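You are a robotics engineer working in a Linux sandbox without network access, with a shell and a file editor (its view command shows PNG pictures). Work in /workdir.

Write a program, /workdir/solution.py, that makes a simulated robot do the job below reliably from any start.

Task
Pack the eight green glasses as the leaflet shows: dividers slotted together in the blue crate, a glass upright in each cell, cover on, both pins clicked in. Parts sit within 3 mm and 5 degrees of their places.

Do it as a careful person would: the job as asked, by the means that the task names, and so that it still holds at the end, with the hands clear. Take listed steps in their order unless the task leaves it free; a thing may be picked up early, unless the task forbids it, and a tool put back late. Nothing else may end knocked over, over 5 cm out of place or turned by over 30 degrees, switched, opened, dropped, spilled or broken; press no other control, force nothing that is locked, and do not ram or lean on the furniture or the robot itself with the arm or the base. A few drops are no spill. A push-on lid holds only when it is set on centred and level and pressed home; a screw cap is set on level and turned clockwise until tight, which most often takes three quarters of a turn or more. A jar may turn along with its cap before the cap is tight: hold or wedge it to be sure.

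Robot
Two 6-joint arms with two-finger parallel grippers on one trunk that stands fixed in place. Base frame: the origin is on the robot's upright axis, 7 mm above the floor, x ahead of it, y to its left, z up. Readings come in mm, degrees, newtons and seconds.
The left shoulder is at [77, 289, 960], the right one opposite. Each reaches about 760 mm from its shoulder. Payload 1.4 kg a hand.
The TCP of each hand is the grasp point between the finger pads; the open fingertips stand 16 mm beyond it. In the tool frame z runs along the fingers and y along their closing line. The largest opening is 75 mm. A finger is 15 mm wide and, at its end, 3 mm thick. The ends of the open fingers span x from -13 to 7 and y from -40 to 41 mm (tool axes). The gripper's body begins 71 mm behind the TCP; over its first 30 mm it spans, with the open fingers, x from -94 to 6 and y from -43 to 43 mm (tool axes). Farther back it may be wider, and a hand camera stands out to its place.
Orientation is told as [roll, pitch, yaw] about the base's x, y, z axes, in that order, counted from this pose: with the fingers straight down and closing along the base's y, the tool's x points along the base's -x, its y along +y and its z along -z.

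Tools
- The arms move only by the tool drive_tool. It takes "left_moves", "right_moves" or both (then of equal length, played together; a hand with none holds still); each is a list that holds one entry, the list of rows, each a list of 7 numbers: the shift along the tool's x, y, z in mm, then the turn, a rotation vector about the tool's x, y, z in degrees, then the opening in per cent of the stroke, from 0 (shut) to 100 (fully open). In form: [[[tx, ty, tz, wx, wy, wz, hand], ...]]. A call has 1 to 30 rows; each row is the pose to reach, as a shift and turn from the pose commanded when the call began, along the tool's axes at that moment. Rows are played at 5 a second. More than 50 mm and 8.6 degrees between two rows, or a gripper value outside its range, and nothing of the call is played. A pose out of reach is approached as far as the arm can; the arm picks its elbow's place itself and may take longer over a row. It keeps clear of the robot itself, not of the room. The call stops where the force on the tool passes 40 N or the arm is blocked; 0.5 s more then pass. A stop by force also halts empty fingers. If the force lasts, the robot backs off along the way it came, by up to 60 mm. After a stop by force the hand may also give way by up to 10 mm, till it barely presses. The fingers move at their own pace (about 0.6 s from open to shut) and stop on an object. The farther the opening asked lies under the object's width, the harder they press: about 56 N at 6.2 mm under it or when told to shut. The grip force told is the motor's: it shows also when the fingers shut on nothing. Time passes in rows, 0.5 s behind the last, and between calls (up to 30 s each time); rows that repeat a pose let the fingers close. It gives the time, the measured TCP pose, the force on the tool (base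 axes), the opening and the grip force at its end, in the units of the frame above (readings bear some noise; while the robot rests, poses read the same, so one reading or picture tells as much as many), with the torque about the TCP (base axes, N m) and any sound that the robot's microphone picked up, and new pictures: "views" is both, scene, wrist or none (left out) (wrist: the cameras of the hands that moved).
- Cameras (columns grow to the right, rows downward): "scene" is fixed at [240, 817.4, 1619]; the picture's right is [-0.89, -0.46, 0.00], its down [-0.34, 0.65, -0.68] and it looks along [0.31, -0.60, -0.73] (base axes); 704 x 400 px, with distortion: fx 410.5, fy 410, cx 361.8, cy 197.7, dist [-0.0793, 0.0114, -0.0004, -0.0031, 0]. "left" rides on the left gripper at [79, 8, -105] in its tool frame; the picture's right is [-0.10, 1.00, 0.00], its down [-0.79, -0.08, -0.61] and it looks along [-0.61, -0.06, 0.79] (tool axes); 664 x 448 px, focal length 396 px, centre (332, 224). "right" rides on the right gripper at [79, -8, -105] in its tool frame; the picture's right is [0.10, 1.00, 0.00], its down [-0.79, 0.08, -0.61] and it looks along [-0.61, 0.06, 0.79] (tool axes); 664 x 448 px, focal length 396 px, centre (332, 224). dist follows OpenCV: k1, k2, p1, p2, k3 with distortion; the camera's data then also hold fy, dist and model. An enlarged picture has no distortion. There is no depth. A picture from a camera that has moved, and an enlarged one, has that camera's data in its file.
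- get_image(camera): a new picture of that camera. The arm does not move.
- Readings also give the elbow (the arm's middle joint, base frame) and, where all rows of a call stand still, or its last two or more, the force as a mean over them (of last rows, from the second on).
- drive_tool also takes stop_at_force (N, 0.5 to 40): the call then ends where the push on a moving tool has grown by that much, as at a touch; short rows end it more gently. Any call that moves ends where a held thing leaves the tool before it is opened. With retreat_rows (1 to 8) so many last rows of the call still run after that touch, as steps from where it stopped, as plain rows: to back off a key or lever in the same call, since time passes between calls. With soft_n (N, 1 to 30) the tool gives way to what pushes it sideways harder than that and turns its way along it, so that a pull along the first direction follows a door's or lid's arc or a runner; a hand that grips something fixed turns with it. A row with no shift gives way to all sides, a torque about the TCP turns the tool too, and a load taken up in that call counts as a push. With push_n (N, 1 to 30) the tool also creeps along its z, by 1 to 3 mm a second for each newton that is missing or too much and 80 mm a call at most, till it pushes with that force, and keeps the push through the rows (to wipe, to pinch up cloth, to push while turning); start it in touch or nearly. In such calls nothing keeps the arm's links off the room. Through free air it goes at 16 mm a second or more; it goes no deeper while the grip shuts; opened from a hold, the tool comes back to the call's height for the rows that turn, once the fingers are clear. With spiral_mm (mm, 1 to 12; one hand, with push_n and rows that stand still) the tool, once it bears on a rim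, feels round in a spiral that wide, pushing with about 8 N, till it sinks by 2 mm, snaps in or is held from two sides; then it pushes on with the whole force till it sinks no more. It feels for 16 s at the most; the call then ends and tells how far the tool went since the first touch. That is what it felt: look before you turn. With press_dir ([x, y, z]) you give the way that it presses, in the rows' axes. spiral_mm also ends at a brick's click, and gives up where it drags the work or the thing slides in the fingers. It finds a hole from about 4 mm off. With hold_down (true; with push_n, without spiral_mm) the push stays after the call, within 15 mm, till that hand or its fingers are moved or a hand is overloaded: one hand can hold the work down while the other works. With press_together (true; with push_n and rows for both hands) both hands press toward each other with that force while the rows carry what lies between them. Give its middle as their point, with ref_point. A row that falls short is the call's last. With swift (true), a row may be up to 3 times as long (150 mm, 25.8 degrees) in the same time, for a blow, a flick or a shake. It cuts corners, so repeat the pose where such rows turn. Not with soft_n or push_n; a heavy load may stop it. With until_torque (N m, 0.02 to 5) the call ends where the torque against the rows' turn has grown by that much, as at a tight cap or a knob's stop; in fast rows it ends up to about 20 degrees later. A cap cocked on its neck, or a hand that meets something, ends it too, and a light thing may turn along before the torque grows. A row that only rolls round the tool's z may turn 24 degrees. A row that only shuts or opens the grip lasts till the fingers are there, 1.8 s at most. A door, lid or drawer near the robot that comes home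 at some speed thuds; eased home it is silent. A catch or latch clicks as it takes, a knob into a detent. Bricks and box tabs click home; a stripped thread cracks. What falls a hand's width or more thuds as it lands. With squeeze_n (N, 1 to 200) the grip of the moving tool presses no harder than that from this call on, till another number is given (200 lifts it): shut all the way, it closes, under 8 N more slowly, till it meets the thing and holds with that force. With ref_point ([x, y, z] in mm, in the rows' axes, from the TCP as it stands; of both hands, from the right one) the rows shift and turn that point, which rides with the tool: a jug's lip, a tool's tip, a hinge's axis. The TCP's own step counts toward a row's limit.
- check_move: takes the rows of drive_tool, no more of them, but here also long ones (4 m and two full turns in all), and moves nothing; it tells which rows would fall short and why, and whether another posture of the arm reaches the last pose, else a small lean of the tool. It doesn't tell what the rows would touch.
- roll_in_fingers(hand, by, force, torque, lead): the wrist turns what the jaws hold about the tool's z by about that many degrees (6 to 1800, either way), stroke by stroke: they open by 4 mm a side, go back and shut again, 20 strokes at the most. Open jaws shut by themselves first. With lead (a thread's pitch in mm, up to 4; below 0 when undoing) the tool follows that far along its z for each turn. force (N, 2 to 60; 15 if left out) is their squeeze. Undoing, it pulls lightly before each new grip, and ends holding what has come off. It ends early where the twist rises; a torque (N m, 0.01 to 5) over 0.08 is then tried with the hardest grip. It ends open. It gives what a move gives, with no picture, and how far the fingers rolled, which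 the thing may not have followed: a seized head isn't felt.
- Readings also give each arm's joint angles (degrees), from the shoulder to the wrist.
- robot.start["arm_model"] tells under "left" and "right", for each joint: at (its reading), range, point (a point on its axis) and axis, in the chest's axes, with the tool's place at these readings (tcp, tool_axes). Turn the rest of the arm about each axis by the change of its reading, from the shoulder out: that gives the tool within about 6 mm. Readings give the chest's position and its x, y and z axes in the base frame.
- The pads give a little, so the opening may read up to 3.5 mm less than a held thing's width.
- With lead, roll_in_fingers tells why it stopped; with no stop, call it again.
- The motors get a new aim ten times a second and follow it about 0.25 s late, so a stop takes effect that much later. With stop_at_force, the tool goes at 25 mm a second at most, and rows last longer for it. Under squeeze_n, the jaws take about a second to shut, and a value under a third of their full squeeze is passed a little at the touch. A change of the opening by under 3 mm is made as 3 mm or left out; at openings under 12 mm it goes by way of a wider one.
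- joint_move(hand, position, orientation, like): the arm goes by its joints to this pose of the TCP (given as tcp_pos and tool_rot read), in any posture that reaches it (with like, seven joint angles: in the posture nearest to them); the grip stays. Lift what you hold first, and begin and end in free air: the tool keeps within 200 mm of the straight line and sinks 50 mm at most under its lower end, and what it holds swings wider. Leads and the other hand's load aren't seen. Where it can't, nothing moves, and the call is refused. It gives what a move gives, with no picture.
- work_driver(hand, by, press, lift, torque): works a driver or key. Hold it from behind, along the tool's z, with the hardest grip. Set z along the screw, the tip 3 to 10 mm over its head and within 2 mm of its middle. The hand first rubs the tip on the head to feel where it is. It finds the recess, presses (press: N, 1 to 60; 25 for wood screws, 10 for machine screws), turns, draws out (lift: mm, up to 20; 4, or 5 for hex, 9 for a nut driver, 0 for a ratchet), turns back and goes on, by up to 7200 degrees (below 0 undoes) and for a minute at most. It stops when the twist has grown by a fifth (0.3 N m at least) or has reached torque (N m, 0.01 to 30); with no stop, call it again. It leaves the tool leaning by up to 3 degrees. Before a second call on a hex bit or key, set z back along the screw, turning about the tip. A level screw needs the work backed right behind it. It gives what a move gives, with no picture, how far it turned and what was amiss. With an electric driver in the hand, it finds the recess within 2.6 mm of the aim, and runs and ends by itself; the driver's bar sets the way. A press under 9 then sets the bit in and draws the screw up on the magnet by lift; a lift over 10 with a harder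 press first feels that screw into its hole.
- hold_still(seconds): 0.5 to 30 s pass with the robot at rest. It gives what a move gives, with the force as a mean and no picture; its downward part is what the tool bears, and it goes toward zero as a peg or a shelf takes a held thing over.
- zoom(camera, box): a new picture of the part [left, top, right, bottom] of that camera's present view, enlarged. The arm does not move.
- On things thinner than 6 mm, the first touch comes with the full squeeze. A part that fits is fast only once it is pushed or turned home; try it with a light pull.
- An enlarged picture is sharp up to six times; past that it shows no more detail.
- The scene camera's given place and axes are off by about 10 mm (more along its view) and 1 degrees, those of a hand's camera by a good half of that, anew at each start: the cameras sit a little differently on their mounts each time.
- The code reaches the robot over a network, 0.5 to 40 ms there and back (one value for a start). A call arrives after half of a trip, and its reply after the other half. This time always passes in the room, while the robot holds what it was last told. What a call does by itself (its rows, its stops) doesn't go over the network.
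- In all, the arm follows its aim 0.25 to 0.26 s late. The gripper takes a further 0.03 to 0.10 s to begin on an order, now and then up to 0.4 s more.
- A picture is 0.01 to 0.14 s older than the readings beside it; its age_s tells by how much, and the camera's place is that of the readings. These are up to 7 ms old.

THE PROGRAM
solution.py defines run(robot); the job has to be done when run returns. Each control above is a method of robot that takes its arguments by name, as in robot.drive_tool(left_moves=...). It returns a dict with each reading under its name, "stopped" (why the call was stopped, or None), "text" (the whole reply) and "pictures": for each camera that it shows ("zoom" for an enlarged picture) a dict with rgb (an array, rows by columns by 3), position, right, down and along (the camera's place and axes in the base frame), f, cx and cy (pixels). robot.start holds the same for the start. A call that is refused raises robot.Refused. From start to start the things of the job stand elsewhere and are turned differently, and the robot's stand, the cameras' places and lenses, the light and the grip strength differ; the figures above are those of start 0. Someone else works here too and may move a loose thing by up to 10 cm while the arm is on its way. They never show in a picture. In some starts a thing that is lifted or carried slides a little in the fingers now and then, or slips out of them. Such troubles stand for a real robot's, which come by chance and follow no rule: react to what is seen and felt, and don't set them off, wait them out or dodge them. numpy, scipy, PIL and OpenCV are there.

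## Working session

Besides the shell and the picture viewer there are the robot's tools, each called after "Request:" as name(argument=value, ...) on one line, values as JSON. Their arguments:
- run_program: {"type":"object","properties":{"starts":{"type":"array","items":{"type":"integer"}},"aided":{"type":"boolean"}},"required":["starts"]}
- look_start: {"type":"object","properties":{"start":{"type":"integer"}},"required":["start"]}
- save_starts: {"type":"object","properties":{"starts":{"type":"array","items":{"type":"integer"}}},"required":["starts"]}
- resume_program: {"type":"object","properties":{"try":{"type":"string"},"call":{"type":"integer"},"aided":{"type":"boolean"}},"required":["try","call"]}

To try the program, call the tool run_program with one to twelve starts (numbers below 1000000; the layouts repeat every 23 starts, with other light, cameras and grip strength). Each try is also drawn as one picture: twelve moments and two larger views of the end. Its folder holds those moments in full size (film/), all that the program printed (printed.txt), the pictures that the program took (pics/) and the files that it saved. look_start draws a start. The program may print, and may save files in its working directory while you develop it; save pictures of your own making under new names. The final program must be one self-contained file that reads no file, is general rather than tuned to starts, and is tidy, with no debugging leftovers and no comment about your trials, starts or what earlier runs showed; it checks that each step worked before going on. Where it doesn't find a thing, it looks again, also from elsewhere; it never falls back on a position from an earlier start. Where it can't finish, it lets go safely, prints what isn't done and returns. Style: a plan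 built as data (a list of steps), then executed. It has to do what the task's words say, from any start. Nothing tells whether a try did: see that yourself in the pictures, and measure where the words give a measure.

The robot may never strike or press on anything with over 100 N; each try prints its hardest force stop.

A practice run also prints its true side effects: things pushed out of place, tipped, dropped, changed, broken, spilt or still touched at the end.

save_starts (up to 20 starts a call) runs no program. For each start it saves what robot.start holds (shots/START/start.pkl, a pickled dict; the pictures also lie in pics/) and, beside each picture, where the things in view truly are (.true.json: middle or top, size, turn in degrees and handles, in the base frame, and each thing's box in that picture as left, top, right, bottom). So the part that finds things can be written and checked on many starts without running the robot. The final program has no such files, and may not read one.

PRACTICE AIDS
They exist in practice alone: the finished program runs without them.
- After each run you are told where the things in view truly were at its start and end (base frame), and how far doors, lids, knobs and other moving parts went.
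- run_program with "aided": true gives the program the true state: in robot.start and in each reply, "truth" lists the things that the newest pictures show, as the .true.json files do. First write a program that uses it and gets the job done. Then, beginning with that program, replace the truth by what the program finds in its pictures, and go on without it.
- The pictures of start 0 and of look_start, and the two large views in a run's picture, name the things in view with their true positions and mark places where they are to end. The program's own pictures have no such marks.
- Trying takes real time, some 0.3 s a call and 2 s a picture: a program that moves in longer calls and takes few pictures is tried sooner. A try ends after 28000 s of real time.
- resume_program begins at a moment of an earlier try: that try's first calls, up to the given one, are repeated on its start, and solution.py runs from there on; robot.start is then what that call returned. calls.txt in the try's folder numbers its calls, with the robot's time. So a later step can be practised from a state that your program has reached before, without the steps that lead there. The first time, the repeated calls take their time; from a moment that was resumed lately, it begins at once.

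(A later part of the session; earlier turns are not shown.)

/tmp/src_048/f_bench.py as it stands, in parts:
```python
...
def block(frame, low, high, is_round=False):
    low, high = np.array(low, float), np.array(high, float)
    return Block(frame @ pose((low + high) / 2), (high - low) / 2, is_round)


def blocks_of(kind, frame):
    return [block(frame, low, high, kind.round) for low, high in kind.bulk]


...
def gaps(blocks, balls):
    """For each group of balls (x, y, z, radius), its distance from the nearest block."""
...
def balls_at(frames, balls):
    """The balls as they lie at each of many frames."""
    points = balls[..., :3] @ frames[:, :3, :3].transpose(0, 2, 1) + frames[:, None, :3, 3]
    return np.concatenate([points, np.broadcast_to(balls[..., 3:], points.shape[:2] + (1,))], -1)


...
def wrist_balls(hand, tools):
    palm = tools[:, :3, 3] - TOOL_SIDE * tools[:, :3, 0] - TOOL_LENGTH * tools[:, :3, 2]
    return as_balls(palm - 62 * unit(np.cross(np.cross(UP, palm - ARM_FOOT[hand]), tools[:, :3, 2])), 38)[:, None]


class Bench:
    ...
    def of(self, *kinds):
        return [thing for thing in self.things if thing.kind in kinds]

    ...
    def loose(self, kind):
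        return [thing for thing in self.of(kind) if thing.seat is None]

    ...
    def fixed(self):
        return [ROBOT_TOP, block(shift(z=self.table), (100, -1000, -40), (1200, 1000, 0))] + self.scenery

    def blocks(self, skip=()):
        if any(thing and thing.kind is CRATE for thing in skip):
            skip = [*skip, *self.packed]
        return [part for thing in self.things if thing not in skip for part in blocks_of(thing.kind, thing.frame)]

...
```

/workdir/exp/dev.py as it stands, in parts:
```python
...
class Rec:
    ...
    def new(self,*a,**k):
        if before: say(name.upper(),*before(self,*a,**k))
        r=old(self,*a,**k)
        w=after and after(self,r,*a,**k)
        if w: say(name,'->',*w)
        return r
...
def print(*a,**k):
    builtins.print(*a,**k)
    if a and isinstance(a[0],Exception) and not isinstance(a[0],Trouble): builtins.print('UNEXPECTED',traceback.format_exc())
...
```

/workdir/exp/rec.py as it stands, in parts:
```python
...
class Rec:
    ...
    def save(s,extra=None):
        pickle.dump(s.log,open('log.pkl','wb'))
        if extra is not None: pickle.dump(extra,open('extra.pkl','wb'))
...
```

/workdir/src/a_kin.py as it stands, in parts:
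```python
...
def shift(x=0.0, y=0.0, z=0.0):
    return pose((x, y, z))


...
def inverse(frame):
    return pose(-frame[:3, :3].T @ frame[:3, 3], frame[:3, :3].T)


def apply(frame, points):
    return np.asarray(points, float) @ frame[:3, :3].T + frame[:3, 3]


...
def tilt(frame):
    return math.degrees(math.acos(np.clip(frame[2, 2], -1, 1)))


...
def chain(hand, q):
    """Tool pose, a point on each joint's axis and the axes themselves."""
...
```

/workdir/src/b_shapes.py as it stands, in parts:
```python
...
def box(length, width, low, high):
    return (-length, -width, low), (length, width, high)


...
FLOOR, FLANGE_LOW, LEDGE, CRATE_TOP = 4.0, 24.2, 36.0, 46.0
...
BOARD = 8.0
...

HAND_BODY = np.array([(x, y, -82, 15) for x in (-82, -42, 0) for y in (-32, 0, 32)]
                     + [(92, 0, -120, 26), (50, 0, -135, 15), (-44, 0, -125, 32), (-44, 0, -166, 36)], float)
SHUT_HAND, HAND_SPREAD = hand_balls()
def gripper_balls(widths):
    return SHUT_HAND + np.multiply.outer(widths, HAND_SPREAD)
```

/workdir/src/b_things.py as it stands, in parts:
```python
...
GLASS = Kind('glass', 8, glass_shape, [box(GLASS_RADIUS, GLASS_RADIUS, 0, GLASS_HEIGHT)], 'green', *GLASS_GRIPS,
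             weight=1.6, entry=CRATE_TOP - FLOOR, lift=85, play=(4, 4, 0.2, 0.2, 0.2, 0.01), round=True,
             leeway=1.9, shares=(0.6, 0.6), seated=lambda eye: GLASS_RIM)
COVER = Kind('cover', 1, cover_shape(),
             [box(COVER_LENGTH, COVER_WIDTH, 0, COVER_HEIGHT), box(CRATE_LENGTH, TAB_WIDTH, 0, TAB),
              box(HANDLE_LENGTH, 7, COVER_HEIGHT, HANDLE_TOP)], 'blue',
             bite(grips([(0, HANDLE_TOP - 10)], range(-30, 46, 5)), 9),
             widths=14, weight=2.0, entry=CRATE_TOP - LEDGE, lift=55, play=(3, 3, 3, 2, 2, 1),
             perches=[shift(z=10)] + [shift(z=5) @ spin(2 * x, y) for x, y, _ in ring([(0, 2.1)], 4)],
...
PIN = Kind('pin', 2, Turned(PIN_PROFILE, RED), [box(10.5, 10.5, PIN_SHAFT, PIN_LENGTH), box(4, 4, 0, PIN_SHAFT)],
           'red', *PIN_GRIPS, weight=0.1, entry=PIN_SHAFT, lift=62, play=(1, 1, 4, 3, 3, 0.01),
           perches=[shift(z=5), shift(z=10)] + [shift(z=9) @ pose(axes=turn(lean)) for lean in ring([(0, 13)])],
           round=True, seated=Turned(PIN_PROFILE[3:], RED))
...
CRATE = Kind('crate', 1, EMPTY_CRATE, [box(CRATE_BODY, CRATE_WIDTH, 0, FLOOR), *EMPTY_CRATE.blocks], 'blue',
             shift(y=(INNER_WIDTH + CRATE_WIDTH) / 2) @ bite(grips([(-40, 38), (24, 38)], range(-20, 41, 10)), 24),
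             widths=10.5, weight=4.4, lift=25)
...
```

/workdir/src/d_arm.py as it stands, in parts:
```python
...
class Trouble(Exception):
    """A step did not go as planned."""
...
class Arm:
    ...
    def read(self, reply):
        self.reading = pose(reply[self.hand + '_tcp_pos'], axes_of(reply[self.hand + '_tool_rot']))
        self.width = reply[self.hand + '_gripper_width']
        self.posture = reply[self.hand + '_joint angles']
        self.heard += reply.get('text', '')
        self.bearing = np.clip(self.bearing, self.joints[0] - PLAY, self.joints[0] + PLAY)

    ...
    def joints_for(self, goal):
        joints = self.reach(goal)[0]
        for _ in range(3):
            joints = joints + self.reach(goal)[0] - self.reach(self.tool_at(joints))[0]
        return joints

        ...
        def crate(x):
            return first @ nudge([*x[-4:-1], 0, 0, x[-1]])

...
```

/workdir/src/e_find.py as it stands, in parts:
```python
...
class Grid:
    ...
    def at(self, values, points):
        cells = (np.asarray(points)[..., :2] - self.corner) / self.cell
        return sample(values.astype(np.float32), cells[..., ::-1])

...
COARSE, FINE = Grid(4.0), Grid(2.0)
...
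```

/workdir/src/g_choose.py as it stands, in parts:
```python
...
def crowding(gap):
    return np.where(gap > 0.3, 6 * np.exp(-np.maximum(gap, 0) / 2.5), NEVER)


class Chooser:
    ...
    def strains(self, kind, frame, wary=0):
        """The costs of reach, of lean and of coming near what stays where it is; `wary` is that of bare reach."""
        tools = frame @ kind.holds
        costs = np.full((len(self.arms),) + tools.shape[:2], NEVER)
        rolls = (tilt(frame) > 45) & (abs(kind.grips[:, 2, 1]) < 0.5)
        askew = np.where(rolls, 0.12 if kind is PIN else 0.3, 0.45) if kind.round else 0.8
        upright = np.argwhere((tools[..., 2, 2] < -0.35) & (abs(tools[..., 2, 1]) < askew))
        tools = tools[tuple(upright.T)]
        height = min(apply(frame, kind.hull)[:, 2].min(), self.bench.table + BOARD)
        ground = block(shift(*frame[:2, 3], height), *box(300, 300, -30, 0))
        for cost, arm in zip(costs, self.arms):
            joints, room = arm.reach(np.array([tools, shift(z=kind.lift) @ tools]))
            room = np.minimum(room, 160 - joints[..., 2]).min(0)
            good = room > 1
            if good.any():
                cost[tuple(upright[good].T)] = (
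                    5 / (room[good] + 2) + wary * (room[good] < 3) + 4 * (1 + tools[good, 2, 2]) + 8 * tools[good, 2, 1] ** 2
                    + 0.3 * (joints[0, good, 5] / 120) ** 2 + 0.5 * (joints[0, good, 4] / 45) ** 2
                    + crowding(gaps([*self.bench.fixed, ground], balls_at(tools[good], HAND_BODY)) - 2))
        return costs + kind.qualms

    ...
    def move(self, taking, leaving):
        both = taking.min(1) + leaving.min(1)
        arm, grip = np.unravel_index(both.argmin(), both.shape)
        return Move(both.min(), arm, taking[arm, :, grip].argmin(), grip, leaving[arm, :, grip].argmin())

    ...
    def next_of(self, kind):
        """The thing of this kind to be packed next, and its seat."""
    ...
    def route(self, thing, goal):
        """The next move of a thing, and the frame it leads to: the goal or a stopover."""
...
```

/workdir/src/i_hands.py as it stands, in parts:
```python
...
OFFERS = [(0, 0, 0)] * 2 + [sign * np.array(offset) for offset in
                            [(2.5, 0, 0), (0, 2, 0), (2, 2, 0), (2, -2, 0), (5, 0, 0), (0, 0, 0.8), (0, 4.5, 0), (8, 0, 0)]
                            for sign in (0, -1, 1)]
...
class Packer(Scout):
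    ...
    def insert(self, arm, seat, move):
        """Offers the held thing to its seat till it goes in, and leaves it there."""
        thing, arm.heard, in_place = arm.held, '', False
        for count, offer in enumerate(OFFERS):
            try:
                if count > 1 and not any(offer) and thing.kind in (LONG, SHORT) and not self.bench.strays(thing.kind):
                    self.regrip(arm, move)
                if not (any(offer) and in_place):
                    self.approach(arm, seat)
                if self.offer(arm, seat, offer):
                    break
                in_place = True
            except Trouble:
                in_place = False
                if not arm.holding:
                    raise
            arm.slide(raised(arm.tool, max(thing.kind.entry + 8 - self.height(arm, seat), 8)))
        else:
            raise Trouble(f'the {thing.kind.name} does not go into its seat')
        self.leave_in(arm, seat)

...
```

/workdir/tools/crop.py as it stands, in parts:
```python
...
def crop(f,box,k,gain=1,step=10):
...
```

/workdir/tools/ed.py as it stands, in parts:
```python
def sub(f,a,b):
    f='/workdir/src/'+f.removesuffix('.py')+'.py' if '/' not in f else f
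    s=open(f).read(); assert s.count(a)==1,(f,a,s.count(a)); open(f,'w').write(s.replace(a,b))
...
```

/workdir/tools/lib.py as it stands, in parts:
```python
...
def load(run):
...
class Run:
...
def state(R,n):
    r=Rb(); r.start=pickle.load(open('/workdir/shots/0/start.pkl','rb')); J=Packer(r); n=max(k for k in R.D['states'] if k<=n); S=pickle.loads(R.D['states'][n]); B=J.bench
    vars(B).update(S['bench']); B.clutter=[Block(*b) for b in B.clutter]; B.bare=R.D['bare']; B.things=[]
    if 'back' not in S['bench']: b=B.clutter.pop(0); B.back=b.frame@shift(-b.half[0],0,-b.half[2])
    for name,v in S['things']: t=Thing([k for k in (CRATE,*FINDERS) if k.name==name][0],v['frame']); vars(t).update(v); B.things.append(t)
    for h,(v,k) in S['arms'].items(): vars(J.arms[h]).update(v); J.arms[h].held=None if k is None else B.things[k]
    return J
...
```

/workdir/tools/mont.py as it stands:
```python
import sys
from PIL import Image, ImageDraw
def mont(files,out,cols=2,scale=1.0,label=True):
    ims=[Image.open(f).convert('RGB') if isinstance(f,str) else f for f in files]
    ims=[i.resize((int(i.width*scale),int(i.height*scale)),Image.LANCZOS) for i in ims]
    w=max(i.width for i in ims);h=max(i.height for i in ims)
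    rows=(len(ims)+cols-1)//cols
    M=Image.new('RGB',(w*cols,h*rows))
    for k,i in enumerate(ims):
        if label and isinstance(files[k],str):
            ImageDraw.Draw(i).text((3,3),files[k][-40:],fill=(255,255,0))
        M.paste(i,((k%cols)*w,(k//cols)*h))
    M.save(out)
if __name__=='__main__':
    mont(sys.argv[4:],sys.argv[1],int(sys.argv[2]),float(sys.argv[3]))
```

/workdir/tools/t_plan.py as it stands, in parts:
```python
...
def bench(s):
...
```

View /workdir/view/a.png

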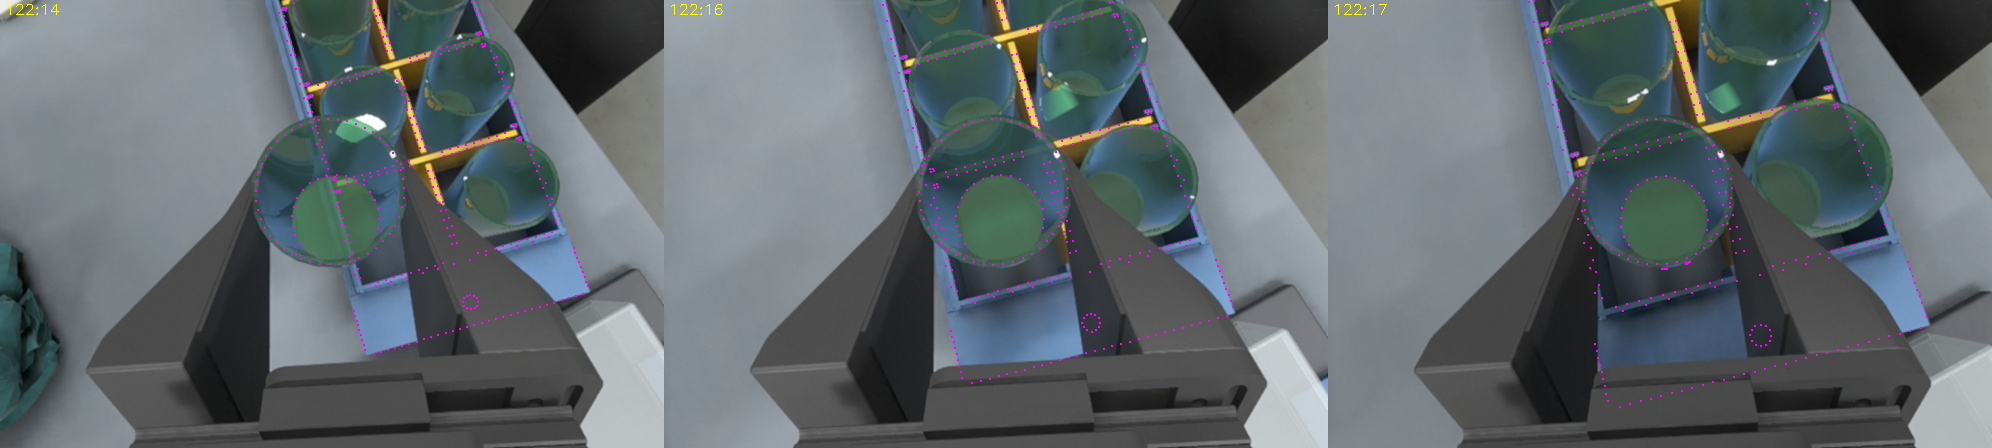

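```bash
cd /workdir && cat > /tmp/t.py <<'EOF'
import sys; sys.path.insert(0,'/workdir/tools')
from lib import *
R=Run('122')
for n in range(700,709):
    name,kw,r=R.D['calls'][n-621]
    if 'left_tcp_pos' in r: print(n,r['left_tcp_pos'],r['left_tool_rot'],r['left_ft_force'],r['left_wrist_torque'],r['left_joint angles'])
J=state(R,660); B=J.bench; d=R.P[17]; T=d['tool']; print(T, d['hold'])
h=(inverse(B.crate.frame)@T@d['hold'])[2,3]-FLOOR
for hh in (19,10,0):
    TT=shift(z=hh-h)@T
    print(hh,[(t.kind.name[:5],round(gaps(blocks_of(t.kind,t.frame),balls_at(TT[None],gripper_balls(47)))[0],1)) for t in B.things if gaps(blocks_of(t.kind,t.frame),balls_at(TT[None],gripper_balls(47)))[0]<30], gaps(B.fixed+B.blocks(),wrist_balls('left',TT[None])))
    print([ (p-[0,0,B.table]).round() for p in chain('left',J.arms['left'].joints_for(TT))[1]])
print([(t.kind.name,t.middle) for t in B.of(COVER)])
EOF
python3 /tmp/t.py; ls runs/053_start122/film
```

```text
701 [401.8, 165.7, 827.0] [6.6, 48.6, 77.2] [-2.7, 0.3, 7.0] [0.83, -0.08, 0.01] [-1.6, 51.2, 0.0, 90.4, 62.7, 46.2, 62.7]
702 [401.5, 165.4, 827.2] [6.8, 48.6, 77.2] [-1.5, 0.1, 6.7] [0.68, -0.06, 0.06] [-1.5, 51.2, 0.0, 90.3, 62.9, 46.2, 62.7]
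703 [402.7, 166.2, 827.3] [7.8, 48.8, 78.1] [0.2, 0.2, 6.6] [0.88, -0.01, -0.07] [-1.6, 51.8, 0.0, 89.4, 63.9, 46.1, 62.7]
704 [403.0, 166.8, 827.1] [8.2, 48.9, 78.6] [-2.0, -0.9, 7.7] [0.98, -0.11, -0.06] [-1.7, 52.0, 0.0, 89.2, 64.2, 46.1, 62.7]
705 [403.8, 166.7, 827.4] [8.3, 49.1, 78.7] [2.2, -0.1, 7.4] [0.98, 0.02, 0.15] [-1.8, 52.2, 0.0, 88.8, 64.5, 45.8, 62.7]
706 [404.4, 167.3, 828.4] [8.5, 49.6, 79.3] [-2.6, -1.0, 10.2] [1.24, -0.12, -0.07] [-2.0, 52.4, 0.0, 88.7, 64.7, 45.4, 62.6]
707 [404.5, 167.5, 828.5] [8.7, 49.7, 79.3] [-0.9, -0.5, 9.2] [1.21, -0.08, -0.02] [-2.0, 52.6, 0.0, 88.4, 65.0, 45.4, 62.4]
708 [400.9, 164.5, 860.3] [9.7, 50.1, 79.9] [-0.7, -0.4, -1.9] [-0.01, -0.04, -0.04] [-1.6, 48.4, 0.0, 88.3, 70.0, 45.1, 62.5]
[[ -0.19  -0.95  -0.24 391.89]
 [ -0.66   0.3   -0.69 170.34]
 [  0.73   0.03  -0.68 824.85]
 [  0.     0.     0.     1.  ]] [[ -0.69  -0.01   0.72 -41.97]
 [  0.     1.     0.02  -1.13]
 [ -0.72   0.01  -0.69  42.99]
 [  0.     0.     0.     1.  ]]
19 [('crate', np.float64(22.3)), ('long ', np.float64(24.8)), ('cover', np.float64(15.6)), ('glass', np.float64(25.0)), ('glass', np.float64(3.7))] [44.36]
[array([ 60., 300., 216.]), array([ 80., 300., 216.]), array([282., 305., 386.]), array([482., 310., 232.]), array([453., 309., 164.]), array([453., 309., 164.])]
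10 [('crate', np.float64(13.7)), ('long ', np.float64(15.8)), ('short', np.float64(24.2)), ('cover', np.float64(6.6)), ('glass', np.float64(24.4)), ('glass', np.float64(3.4))] [36.96]
[array([ 60., 300., 216.]), array([ 80., 300., 216.]), array([286., 305., 381.]), array([482., 310., 223.]), array([452., 309., 155.]), array([452., 309., 155.])]
0 [('crate', np.float64(4.3)), ('long ', np.float64(5.8)), ('short', np.float64(17.4)), ('cover', np.float64(-3.4)), ('glass', np.float64(24.4)), ('glass', np.float64(3.1))] [29.2]
[array([ 60., 300., 216.]), array([ 80., 300., 216.]), array([290., 305., 376.]), array([482., 310., 213.]), array([452., 309., 145.]), array([452., 309., 145.])]
[('cover', array([423.94, 343.37, 784.93]))]
00_0s.png
01_55s.png
02_115s.png
03_197s.png
04_309s.png
05_482s.png
06_665s.png
07_869s.png
08_1071s.png
09_1319s.png
10_1621s.png
11_1973s.png
```

```bash
cd /workdir && grep -n "^COVER_\|HANDLE_TOP =" src/b_shapes.py; python3 - <<'EOF'
from PIL import Image
ims=[Image.open(f'runs/053_start122/film/{n}.png').convert('RGB') for n in ('08_1071s','09_1319s')]
print(ims[0].size)
w,h=ims[0].size
out=Image.new('RGB',(1900,950))
for k,im in enumerate(ims):
    out.paste(im.crop((int(w*.3),int(h*.1),int(w*.3+h*.7),int(h*.8))).resize((950,950),Image.LANCZOS),(950*k,0))
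out.save('view/a.png')
EOF
```

```text
192:COVER_LENGTH, COVER_WIDTH, COVER_HEIGHT, TAB, TAB_WIDTH = 134.1, 66.2, 41.0, 4.3, 21.8
193:HANDLE_LENGTH, HANDLE_TOP = 35.0, 65.0
(640, 400)
```

View /workdir/view/a.png

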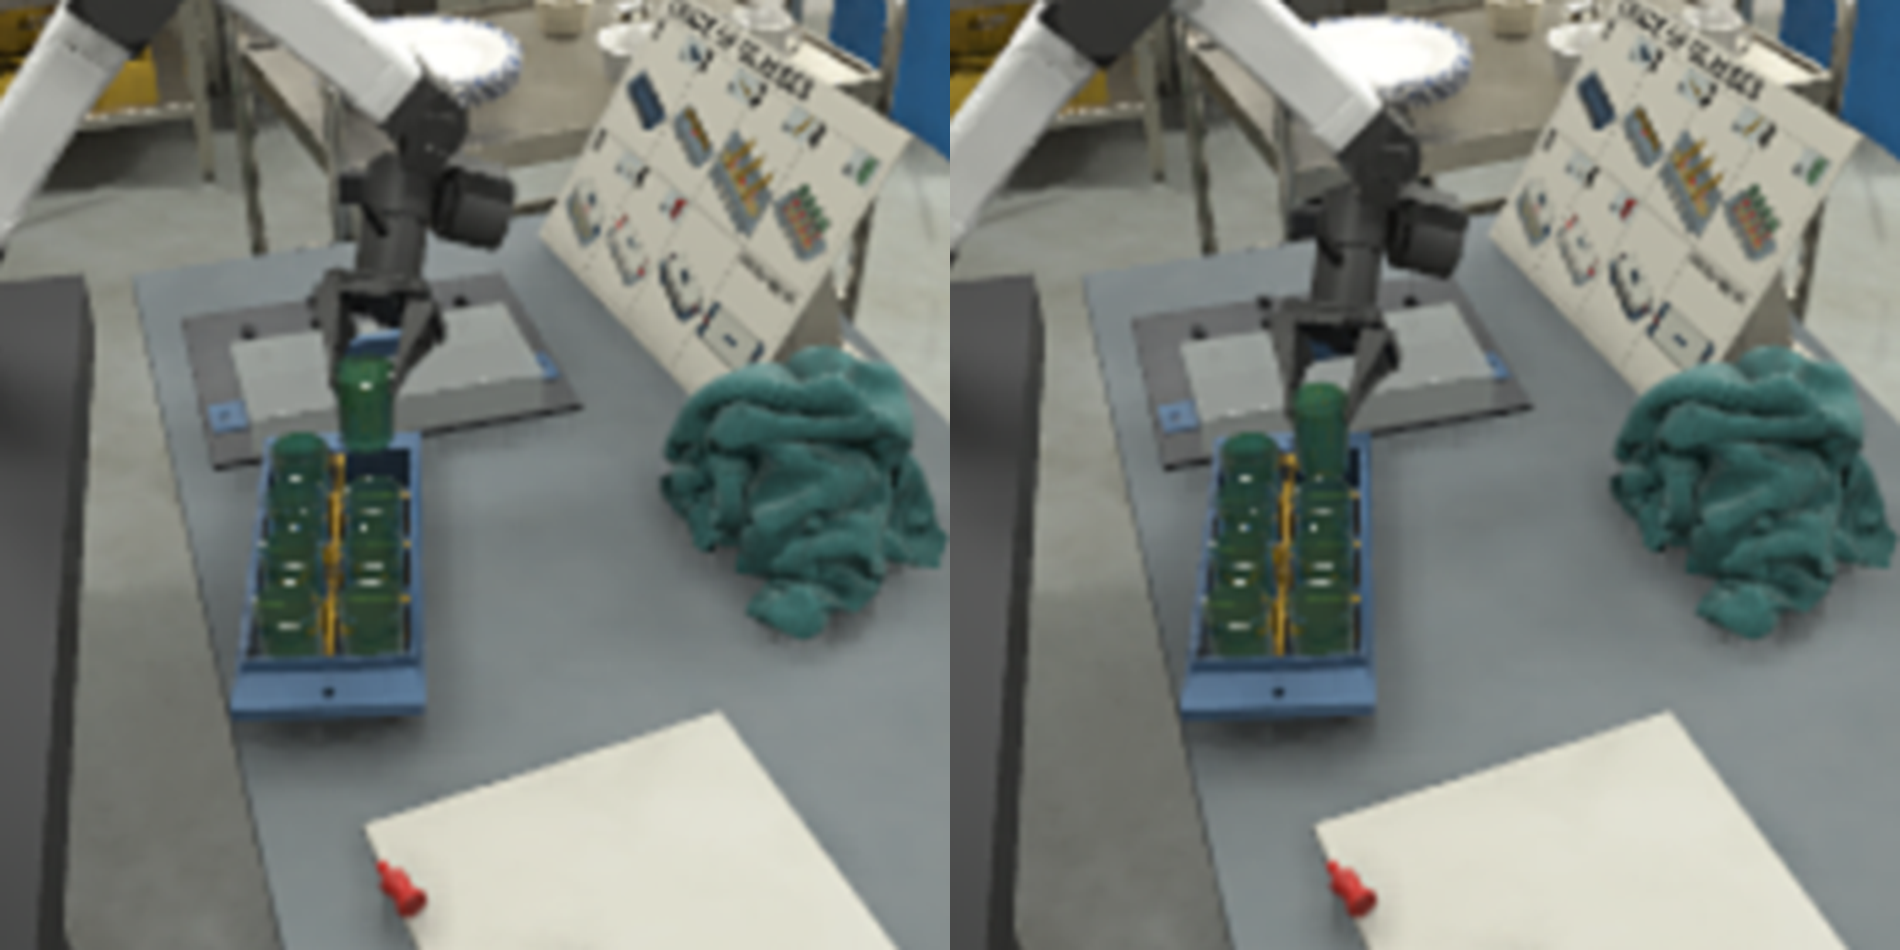

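```bash
cd /workdir && cat > /tmp/t.py <<'EOF'
import sys; sys.path.insert(0,'/workdir/tools')
from lib import *
rear=np.array([(-88,y,-70,17) for y in (-28,0,28)],float)
def go(d):
    R=Run(d); out=[]
    for k,q in enumerate(R.P):
        T=q['tool']
        if k<45 or T[2,0]<0.45: continue
        B=state(R,q['n']).bench
        if T[2,3]-B.table>110: continue
        low=20 if q['held']=='pin' and tilt(T@q['hold'])<15 else 0
        T=shift(z=-low)@T
        bl=[B.fixed[1]]+[b for t in B.of(CRATE,COVER) for b in blocks_of(t.kind,t.frame) if t.kind.name!=q['held']]
        out.append((round(gaps(bl,balls_at(T[None],rear))[0],1),round(gaps(bl,balls_at(T[None],HAND_BODY[:3]))[0],1),d[5:],k,q['held'],round(180-tilt(T))))
    return sorted(out,key=lambda r:r[0])[:1]
from multiprocessing import Pool
with Pool(6) as P: A=sum(P.map(go,[d for a in ('044','045','049','052') for d in sorted(glob.glob(f'runs/{a}*'))]),[])
for r in sorted(A,key=lambda r:r[0])[:12]: print(*r)
EOF
python3 /tmp/t.py
```

```text
2.8 17.9 049_start111 196 None 39
3.4 18.6 045_start65 234 None 38
3.9 16.6 049_start108 211 pin 63
3.9 16.6 052_start115 199 pin 63
4.9 17.7 045_start46 210 pin 62
5.2 18.0 049_start105 198 pin 63
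5.9 21.1 049_start101 199 None 37
7.5 22.7 052_start114 175 None 36
8.2 23.4 045_start55 197 None 36
8.7 23.9 045_start73 206 None 37
9.0 24.2 052_start119 206 None 36
9.1 24.3 045_start54 198 None 37
```

```bash
cd /workdir && grep -h -B4 "does not get down" runs/04[4-9]*/out.txt runs/052*/out.txt | grep TAKE; grep -c "does not get down" runs/04[4-9]*/out.txt runs/052*/out.txt | grep -v ":0"; cat > /tmp/t.py <<'EOF'
import sys,re; sys.path.insert(0,'/workdir/tools')
from lib import *
rear=np.array([(-88,y,-70,17) for y in (-28,0,28)],float)
for run,n0 in (('119',674),('119',684),('113',705)):
    R=Run('runs/052_start'+run); J=state(R,n0); B=J.bench
    for n in range(n0+3,n0+8):
        name,kw,r=R.D['calls'][n-1-(run=='119')]
        if name!='drive_tool': continue
        h='left' if 'left_moves' in kw else 'right'; a=J.arms[h]; a.read(r); a.aim=a.reading; T=a.tool
        bl=[B.fixed[1]]+B.blocks(B.loose(PIN))
        print(run,n,T[:3,3]-[0,0,B.table],'x',T[:3,0],'z',T[:3,2],r[h+'_ft_force'],r[h+'_wrist_torque'],gaps(bl,balls_at(T[None],rear)),gaps(bl,balls_at(T[None],HAND_BODY[9:10])),gaps(bl,balls_at(T[None],gripper_balls(a.width))))
EOF
python3 /tmp/t.py
```

```text
[705 935s p212] TAKE right pin [ 309.9 -317.   754. ] tilt 103 lean 2 cost 0.9 grip 14
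[674 917s p200] TAKE left pin [271.7 284.3 748.3] tilt 87 lean 37 cost 6.7 grip 4
[684 929s p202] TAKE left pin [272.4 284.6 747.5] tilt 88 lean 38 cost 8.2 grip 4
runs/052_start113/out.txt:1
runs/052_start119/out.txt:2
119 677 [275.77 294.85  61.69] x [-0.4  -0.68  0.62] z [-0.32 -0.53 -0.79] [-0.1, -0.5, 0.1] [0.05, 0.05, 0.02] [39.68] [174.] [37.81]
119 678 [276.31 294.59  45.79] x [-0.4  -0.68  0.62] z [-0.32 -0.53 -0.79] [-2.2, -0.3, 1.5] [0.0, 0.04, -0.04] [29.15] [174.] [30.8]
119 679 [277.69 295.15  45.28] x [-0.4  -0.68  0.62] z [-0.32 -0.53 -0.79] [-0.2, -0.3, -0.1] [0.0, -0.01, -0.05] [29.1] [174.] [30.32]
119 680 [276.8  295.26  25.43] x [-0.4  -0.67  0.62] z [-0.33 -0.53 -0.78] [2.3, 1.4, 5.9] [0.73, -0.07, 0.0] [8.09] [174.] [10.38]
119 681 [279.27 294.44  25.79] x [-0.4  -0.67  0.62] z [-0.32 -0.54 -0.78] [1.1, -1.1, 6.9] [0.86, -0.23, -0.27] [8.49] [174.] [10.93]
119 687 [276.84 294.67  62.07] x [-0.41 -0.67  0.61] z [-0.32 -0.52 -0.79] [0.6, -0.2, 1.5] [0.01, 0.01, -0.02] [38.13] [174.] [36.34]
119 688 [275.99 294.57  45.09] x [-0.4  -0.68  0.62] z [-0.32 -0.53 -0.78] [-0.9, -1.9, 1.1] [0.04, 0.01, -0.01] [28.15] [174.] [30.19]
119 689 [276.1  294.72  45.08] x [-0.4  -0.68  0.62] z [-0.32 -0.53 -0.78] [-1.7, -0.2, 0.5] [-0.01, 0.01, 0.0] [28.34] [174.] [30.18]
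119 690 [277.5  295.17  44.87] x [-0.4  -0.68  0.62] z [-0.31 -0.53 -0.79] [-1.3, -0.4, 0.2] [0.03, 0.0, -0.02] [28.36] [174.] [29.99]
119 691 [276.41 294.76  25.43] x [-0.39 -0.67  0.63] z [-0.32 -0.54 -0.78] [-0.7, -0.6, 4.7] [0.46, -0.23, -0.07] [7.73] [174.] [10.42]
113 708 [ 303.65 -316.26   68.39] x [-0.98  0.13  0.15] z [-0.15  0.02 -0.99] [-1.4, 1.6, -0.6] [0.01, -0.02, -0.03] [183.] [174.] [52.77]
113 709 [ 302.36 -316.46   51.98] x [-0.98  0.12  0.15] z [-0.15  0.02 -0.99] [-1.5, -0.1, 0.7] [0.0, 0.02, 0.0] [183.] [174.] [36.36]
113 710 [ 305.52 -316.69   53.09] x [-0.98  0.12  0.15] z [-0.15  0.02 -0.99] [-1.4, -0.2, 0.7] [0.01, -0.05, -0.03] [183.] [174.] [37.47]
113 711 [ 305.03 -316.5    34.56] x [-0.98  0.13  0.15] z [-0.15  0.02 -0.99] [-0.4, -0.9, 9.2] [0.12, -0.1, 0.01] [183.] [174.] [18.94]
113 712 [ 304.69 -316.7    34.18] x [-0.98  0.12  0.16] z [-0.16  0.02 -0.99] [-0.3, -1.3, 8.5] [0.15, -0.17, -0.01] [183.] [174.] [18.57]
```

```bash
cd /workdir && rm -rf /tmp/src_old && cp -r src /tmp/src_old && cat > /tmp/e.py <<'EOF'
import sys; sys.path.insert(0,'/workdir/tools')
from ed import *
sub('src/b_shapes.py','''HAND_BODY = np.array([(x, y, -82, 15) for x in (-82, -42, 0) for y in (-32, 0, 32)]
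''','''HAND_BODY = np.array([(-88, y, -70, 17) for y in (-28, 0, 28)] + [(x, y, -82, 15) for x in (-42, 0) for y in (-32, 0, 32)]
''')
sub('src/g_choose.py','''        height = min(apply(frame, kind.hull)[:, 2].min(), self.bench.table + BOARD)
        ground = block(shift(*frame[:2, 3], height), *box(300, 300, -30, 0))
''','')
sub('src/g_choose.py','''crowding(gaps([*self.bench.fixed, ground], balls_at(tools[good], HAND_BODY)) - 2))''','''crowding(self.bench.headroom(balls_at(tools[good], HAND_BODY))))''')
sub('src/f_bench.py','''    def blocks(self, skip=()):''','''    def headroom(self, balls):
        """How far each group of balls stays from what is fixed; where the table is not bare, a board may lie on it."""
        ground = self.table + BOARD * (COARSE.at(self.bare, balls) < 10)
        return np.minimum(gaps(self.fixed, balls), (balls[..., 2] - balls[..., 3] - ground).min(-1)) - 1

    def blocks(self, skip=()):''')
sub('src/i_hands.py','''        for count, offer in enumerate(OFFERS):''','''        for count, offer in enumerate(OFFERS[:8] if thing.kind is GLASS else OFFERS):''')
sub('src/i_hands.py','''        else:
            raise Trouble(f'the {thing.kind.name} does not go into its seat')''','''        else:
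            thing.qualms = 3.0 * (np.arange(len(thing.kind.grips)) == move.grip)
            raise Trouble(f'the {thing.kind.name} does not go into its seat')''')
EOF
python3 /tmp/e.py; cat > tools/t_route.py <<'EOF'
"""replays the planning of past runs; SRC picks the source"""
from lib import *
import re
def go(d):
    R=Run(d); out={}; L=open(d+'/out.txt').read().split('\n')
    for a,b in zip(L,L[1:]):
        if 'ROUTE' not in a or 'TAKE' not in b: continue
        n=int(a[1:].split()[0]); lean=int(re.findall(r'lean (\d+)',b)[0]); mid=np.array(re.findall(r'\[([^\]]*)\]',b)[1].split(),float)
        if lean<28 and ' pin ' not in b and 'tilt 0' in b: continue
        J=state(R,n); B=J.bench; t=min(B.things,key=lambda t:np.linalg.norm(t.middle-mid))
        try:
            _,seat=J.chooser.next_of(t.kind); goal=B.crate.frame@seat; m,f=J.chooser.route(t,goal); r=(round(float(m.cost),1),int(m.arm),int(m.grip),f is goal)
        except Trouble: r=None
        out[d[5:],n]=(t.kind.name,r)
    return out
from multiprocessing import Pool
with Pool(4) as P: A={k:v for o in P.map(go,[d for a in sys.argv[2:] for d in sorted(glob.glob(f'runs/{a}*'))]) for k,v in o.items()}
pickle.dump(A,open(sys.argv[1],'wb'))
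EOF
time SRC=/tmp/src_old python3 tools/t_route.py /tmp/r_old.pkl 049 052; python3 tools/t_route.py /tmp/r_new.pkl 049 052; cat > tools/cmp_route.py <<'EOF'
import pickle
a,b=(pickle.load(open(f'/tmp/r_{x}.pkl','rb')) for x in ('old','new')); print(len(a))
for k in a:
    x,y=a[k][1],b[k][1]
    if x!=y and (not x or not y or x[1:]!=y[1:] or abs(x[0]-y[0])>1): print(k,a[k][0],x,y)
EOF
python3 tools/cmp_route.py
```

```text
multiprocessing.pool.RemoteTraceback: 
"""
Traceback (most recent call last):
  File "/workdir/tools/t_route.py", line 12, in go
    _,seat=J.chooser.next_of(t.kind); goal=B.crate.frame@seat; m,f=J.chooser.route(t,goal); r=(round(float(m.cost),1),int(m.arm),int(m.grip),f is goal)
           ~~~~~~~~~~~~~~~~~^^^^^^^^
  File "/tmp/src_old/g_choose.py", line 100, in next_of
    cost, which, where = min((cost + self.taking(things[which]).min(), which, where)
                         ~~~^^^^^^^^^^^^^^^^^^^^^^^^^^^^^^^^^^^^^^^^^^^^^^^^^^^^^^^^
  File "/tmp/src_old/g_choose.py", line 100, in <genexpr>
    cost, which, where = min((cost + self.taking(things[which]).min(), which, where)
                                     ~~~~~~~~~~~^^^^^^^^^^^^^^^
  File "/tmp/src_old/g_choose.py", line 60, in taking
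    return self.costs(thing.kind, thing.frame, self.bench.blocks([thing, *gone])) + thing.qualms
           ~~~~~~~~~~~~~~~~~~~~~~~~~~~~~~~~~~~~~~~~~~~~~~~~~~~~~~~~~~~~~~~~~~~~~~~^~~~~~~~~~~~~~
ValueError: operands could not be broadcast together with shapes (2,36,43) (36,39) 
"""

The above exception was the direct cause of the following exception:

Traceback (most recent call last):
  File "/workdir/tools/t_route.py", line 17, in <module>
    with Pool(4) as P: A={k:v for o in P.map(go,[d for a in sys.argv[2:] for d in sorted(glob.glob(f'runs/{a}*'))]) for k,v in o.items()}
                                       ~~~~~^^^^^^^^^^^^^^^^^^^^^^^^^^^^^^^^^^^^^^^^^^^^^^^^^^^^^^^^^^^^^^^^^^^^^^^
ValueError: operands could not be broadcast together with shapes (2,36,43) (36,39) 

real	0m21.048s
user	0m38.107s
sys	0m0.565s
multiprocessing.pool.RemoteTraceback: 
"""
Traceback (most recent call last):
  File "/workdir/tools/t_route.py", line 12, in go
    _,seat=J.chooser.next_of(t.kind); goal=B.crate.frame@seat; m,f=J.chooser.route(t,goal); r=(round(float(m.cost),1),int(m.arm),int(m.grip),f is goal)
           ~~~~~~~~~~~~~~~~~^^^^^^^^
  File "/workdir/src/g_choose.py", line 98, in next_of
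    cost, which, where = min((cost + self.taking(things[which]).min(), which, where)
                         ~~~^^^^^^^^^^^^^^^^^^^^^^^^^^^^^^^^^^^^^^^^^^^^^^^^^^^^^^^^
  File "/workdir/src/g_choose.py", line 98, in <genexpr>
    cost, which, where = min((cost + self.taking(things[which]).min(), which, where)
                                     ~~~~~~~~~~~^^^^^^^^^^^^^^^
  File "/workdir/src/g_choose.py", line 58, in taking
    return self.costs(thing.kind, thing.frame, self.bench.blocks([thing, *gone])) + thing.qualms
           ~~~~~~~~~~~~~~~~~~~~~~~~~~~~~~~~~~~~~~~~~~~~~~~~~~~~~~~~~~~~~~~~~~~~~~~^~~~~~~~~~~~~~
ValueError: operands could not be broadcast together with shapes (2,36,43) (36,39) 
"""

The above exception was the direct cause of the following exception:

Traceback (most recent call last):
  File "/workdir/tools/t_route.py", line 17, in <module>
    with Pool(4) as P: A={k:v for o in P.map(go,[d for a in sys.argv[2:] for d in sorted(glob.glob(f'runs/{a}*'))]) for k,v in o.items()}
                                       ~~~~~^^^^^^^^^^^^^^^^^^^^^^^^^^^^^^^^^^^^^^^^^^^^^^^^^^^^^^^^^^^^^^^^^^^^^^^
ValueError: operands could not be broadcast together with shapes (2,36,43) (36,39) 
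Traceback (most recent call last):
  File "/workdir/tools/cmp_route.py", line 2, in <module>
    a,b=(pickle.load(open(f'/tmp/r_{x}.pkl','rb')) for x in ('old','new')); print(len(a))
    ^^^
  File "/workdir/tools/cmp_route.py", line 2, in <genexpr>
    a,b=(pickle.load(open(f'/tmp/r_{x}.pkl','rb')) for x in ('old','new')); print(len(a))
                     ~~~~^^^^^^^^^^^^^^^^^^^^^^^^
FileNotFoundError: [Errno 2] No such file or directory: '/tmp/r_old.pkl'
```

```bash
cd /workdir && cat tools/t_route.py && cat tools/cmp_route.py && cat build.sh && wc -l src/*.py && cat exp/e114.py
```

```text
"""replays the planning of past runs; SRC picks the source"""
from lib import *
import re
def go(d):
    R=Run(d); out={}; L=open(d+'/out.txt').read().split('\n')
    for a,b in zip(L,L[1:]):
        if 'ROUTE' not in a or 'TAKE' not in b: continue
        n=int(a[1:].split()[0]); lean=int(re.findall(r'lean (\d+)',b)[0]); mid=np.array(re.findall(r'\[([^\]]*)\]',b)[1].split(),float)
        if lean<28 and ' pin ' not in b and 'tilt 0' in b: continue
        J=state(R,n); B=J.bench; t=min(B.things,key=lambda t:np.linalg.norm(t.middle-mid))
        try:
            _,seat=J.chooser.next_of(t.kind); goal=B.crate.frame@seat; m,f=J.chooser.route(t,goal); r=(round(float(m.cost),1),int(m.arm),int(m.grip),f is goal)
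        except Trouble: r=None
        out[d[5:],n]=(t.kind.name,r)
    return out
from multiprocessing import Pool
with Pool(4) as P: A={k:v for o in P.map(go,[d for a in sys.argv[2:] for d in sorted(glob.glob(f'runs/{a}*'))]) for k,v in o.items()}
pickle.dump(A,open(sys.argv[1],'wb'))
import pickle
a,b=(pickle.load(open(f'/tmp/r_{x}.pkl','rb')) for x in ('old','new')); print(len(a))
for k in a:
    x,y=a[k][1],b[k][1]
    if x!=y and (not x or not y or x[1:]!=y[1:] or abs(x[0]-y[0])>1): print(k,a[k][0],x,y)
#!/bin/bash
# build.sh [extra files]: concatenates the sources into solution.py
cd /workdir; (for f in $(LC_ALL=C ls src/*.py); do cat $f; echo; done; cat /dev/null "$@") > solution.py; python -m py_compile solution.py && wc -l solution.py
    14 src/_head.py
   130 src/a_kin.py
   296 src/b_shapes.py
   167 src/b_things.py
   175 src/c_vision.py
   241 src/d_arm.py
   230 src/e_find.py
   261 src/f_bench.py
   189 src/g_choose.py
   243 src/h_scene.py
   385 src/i_hands.py
    42 src/j_run.py
  2373 total

RESUME=[('052_start114',680),('052_start122',620)]
del PLAN[2:4]
```

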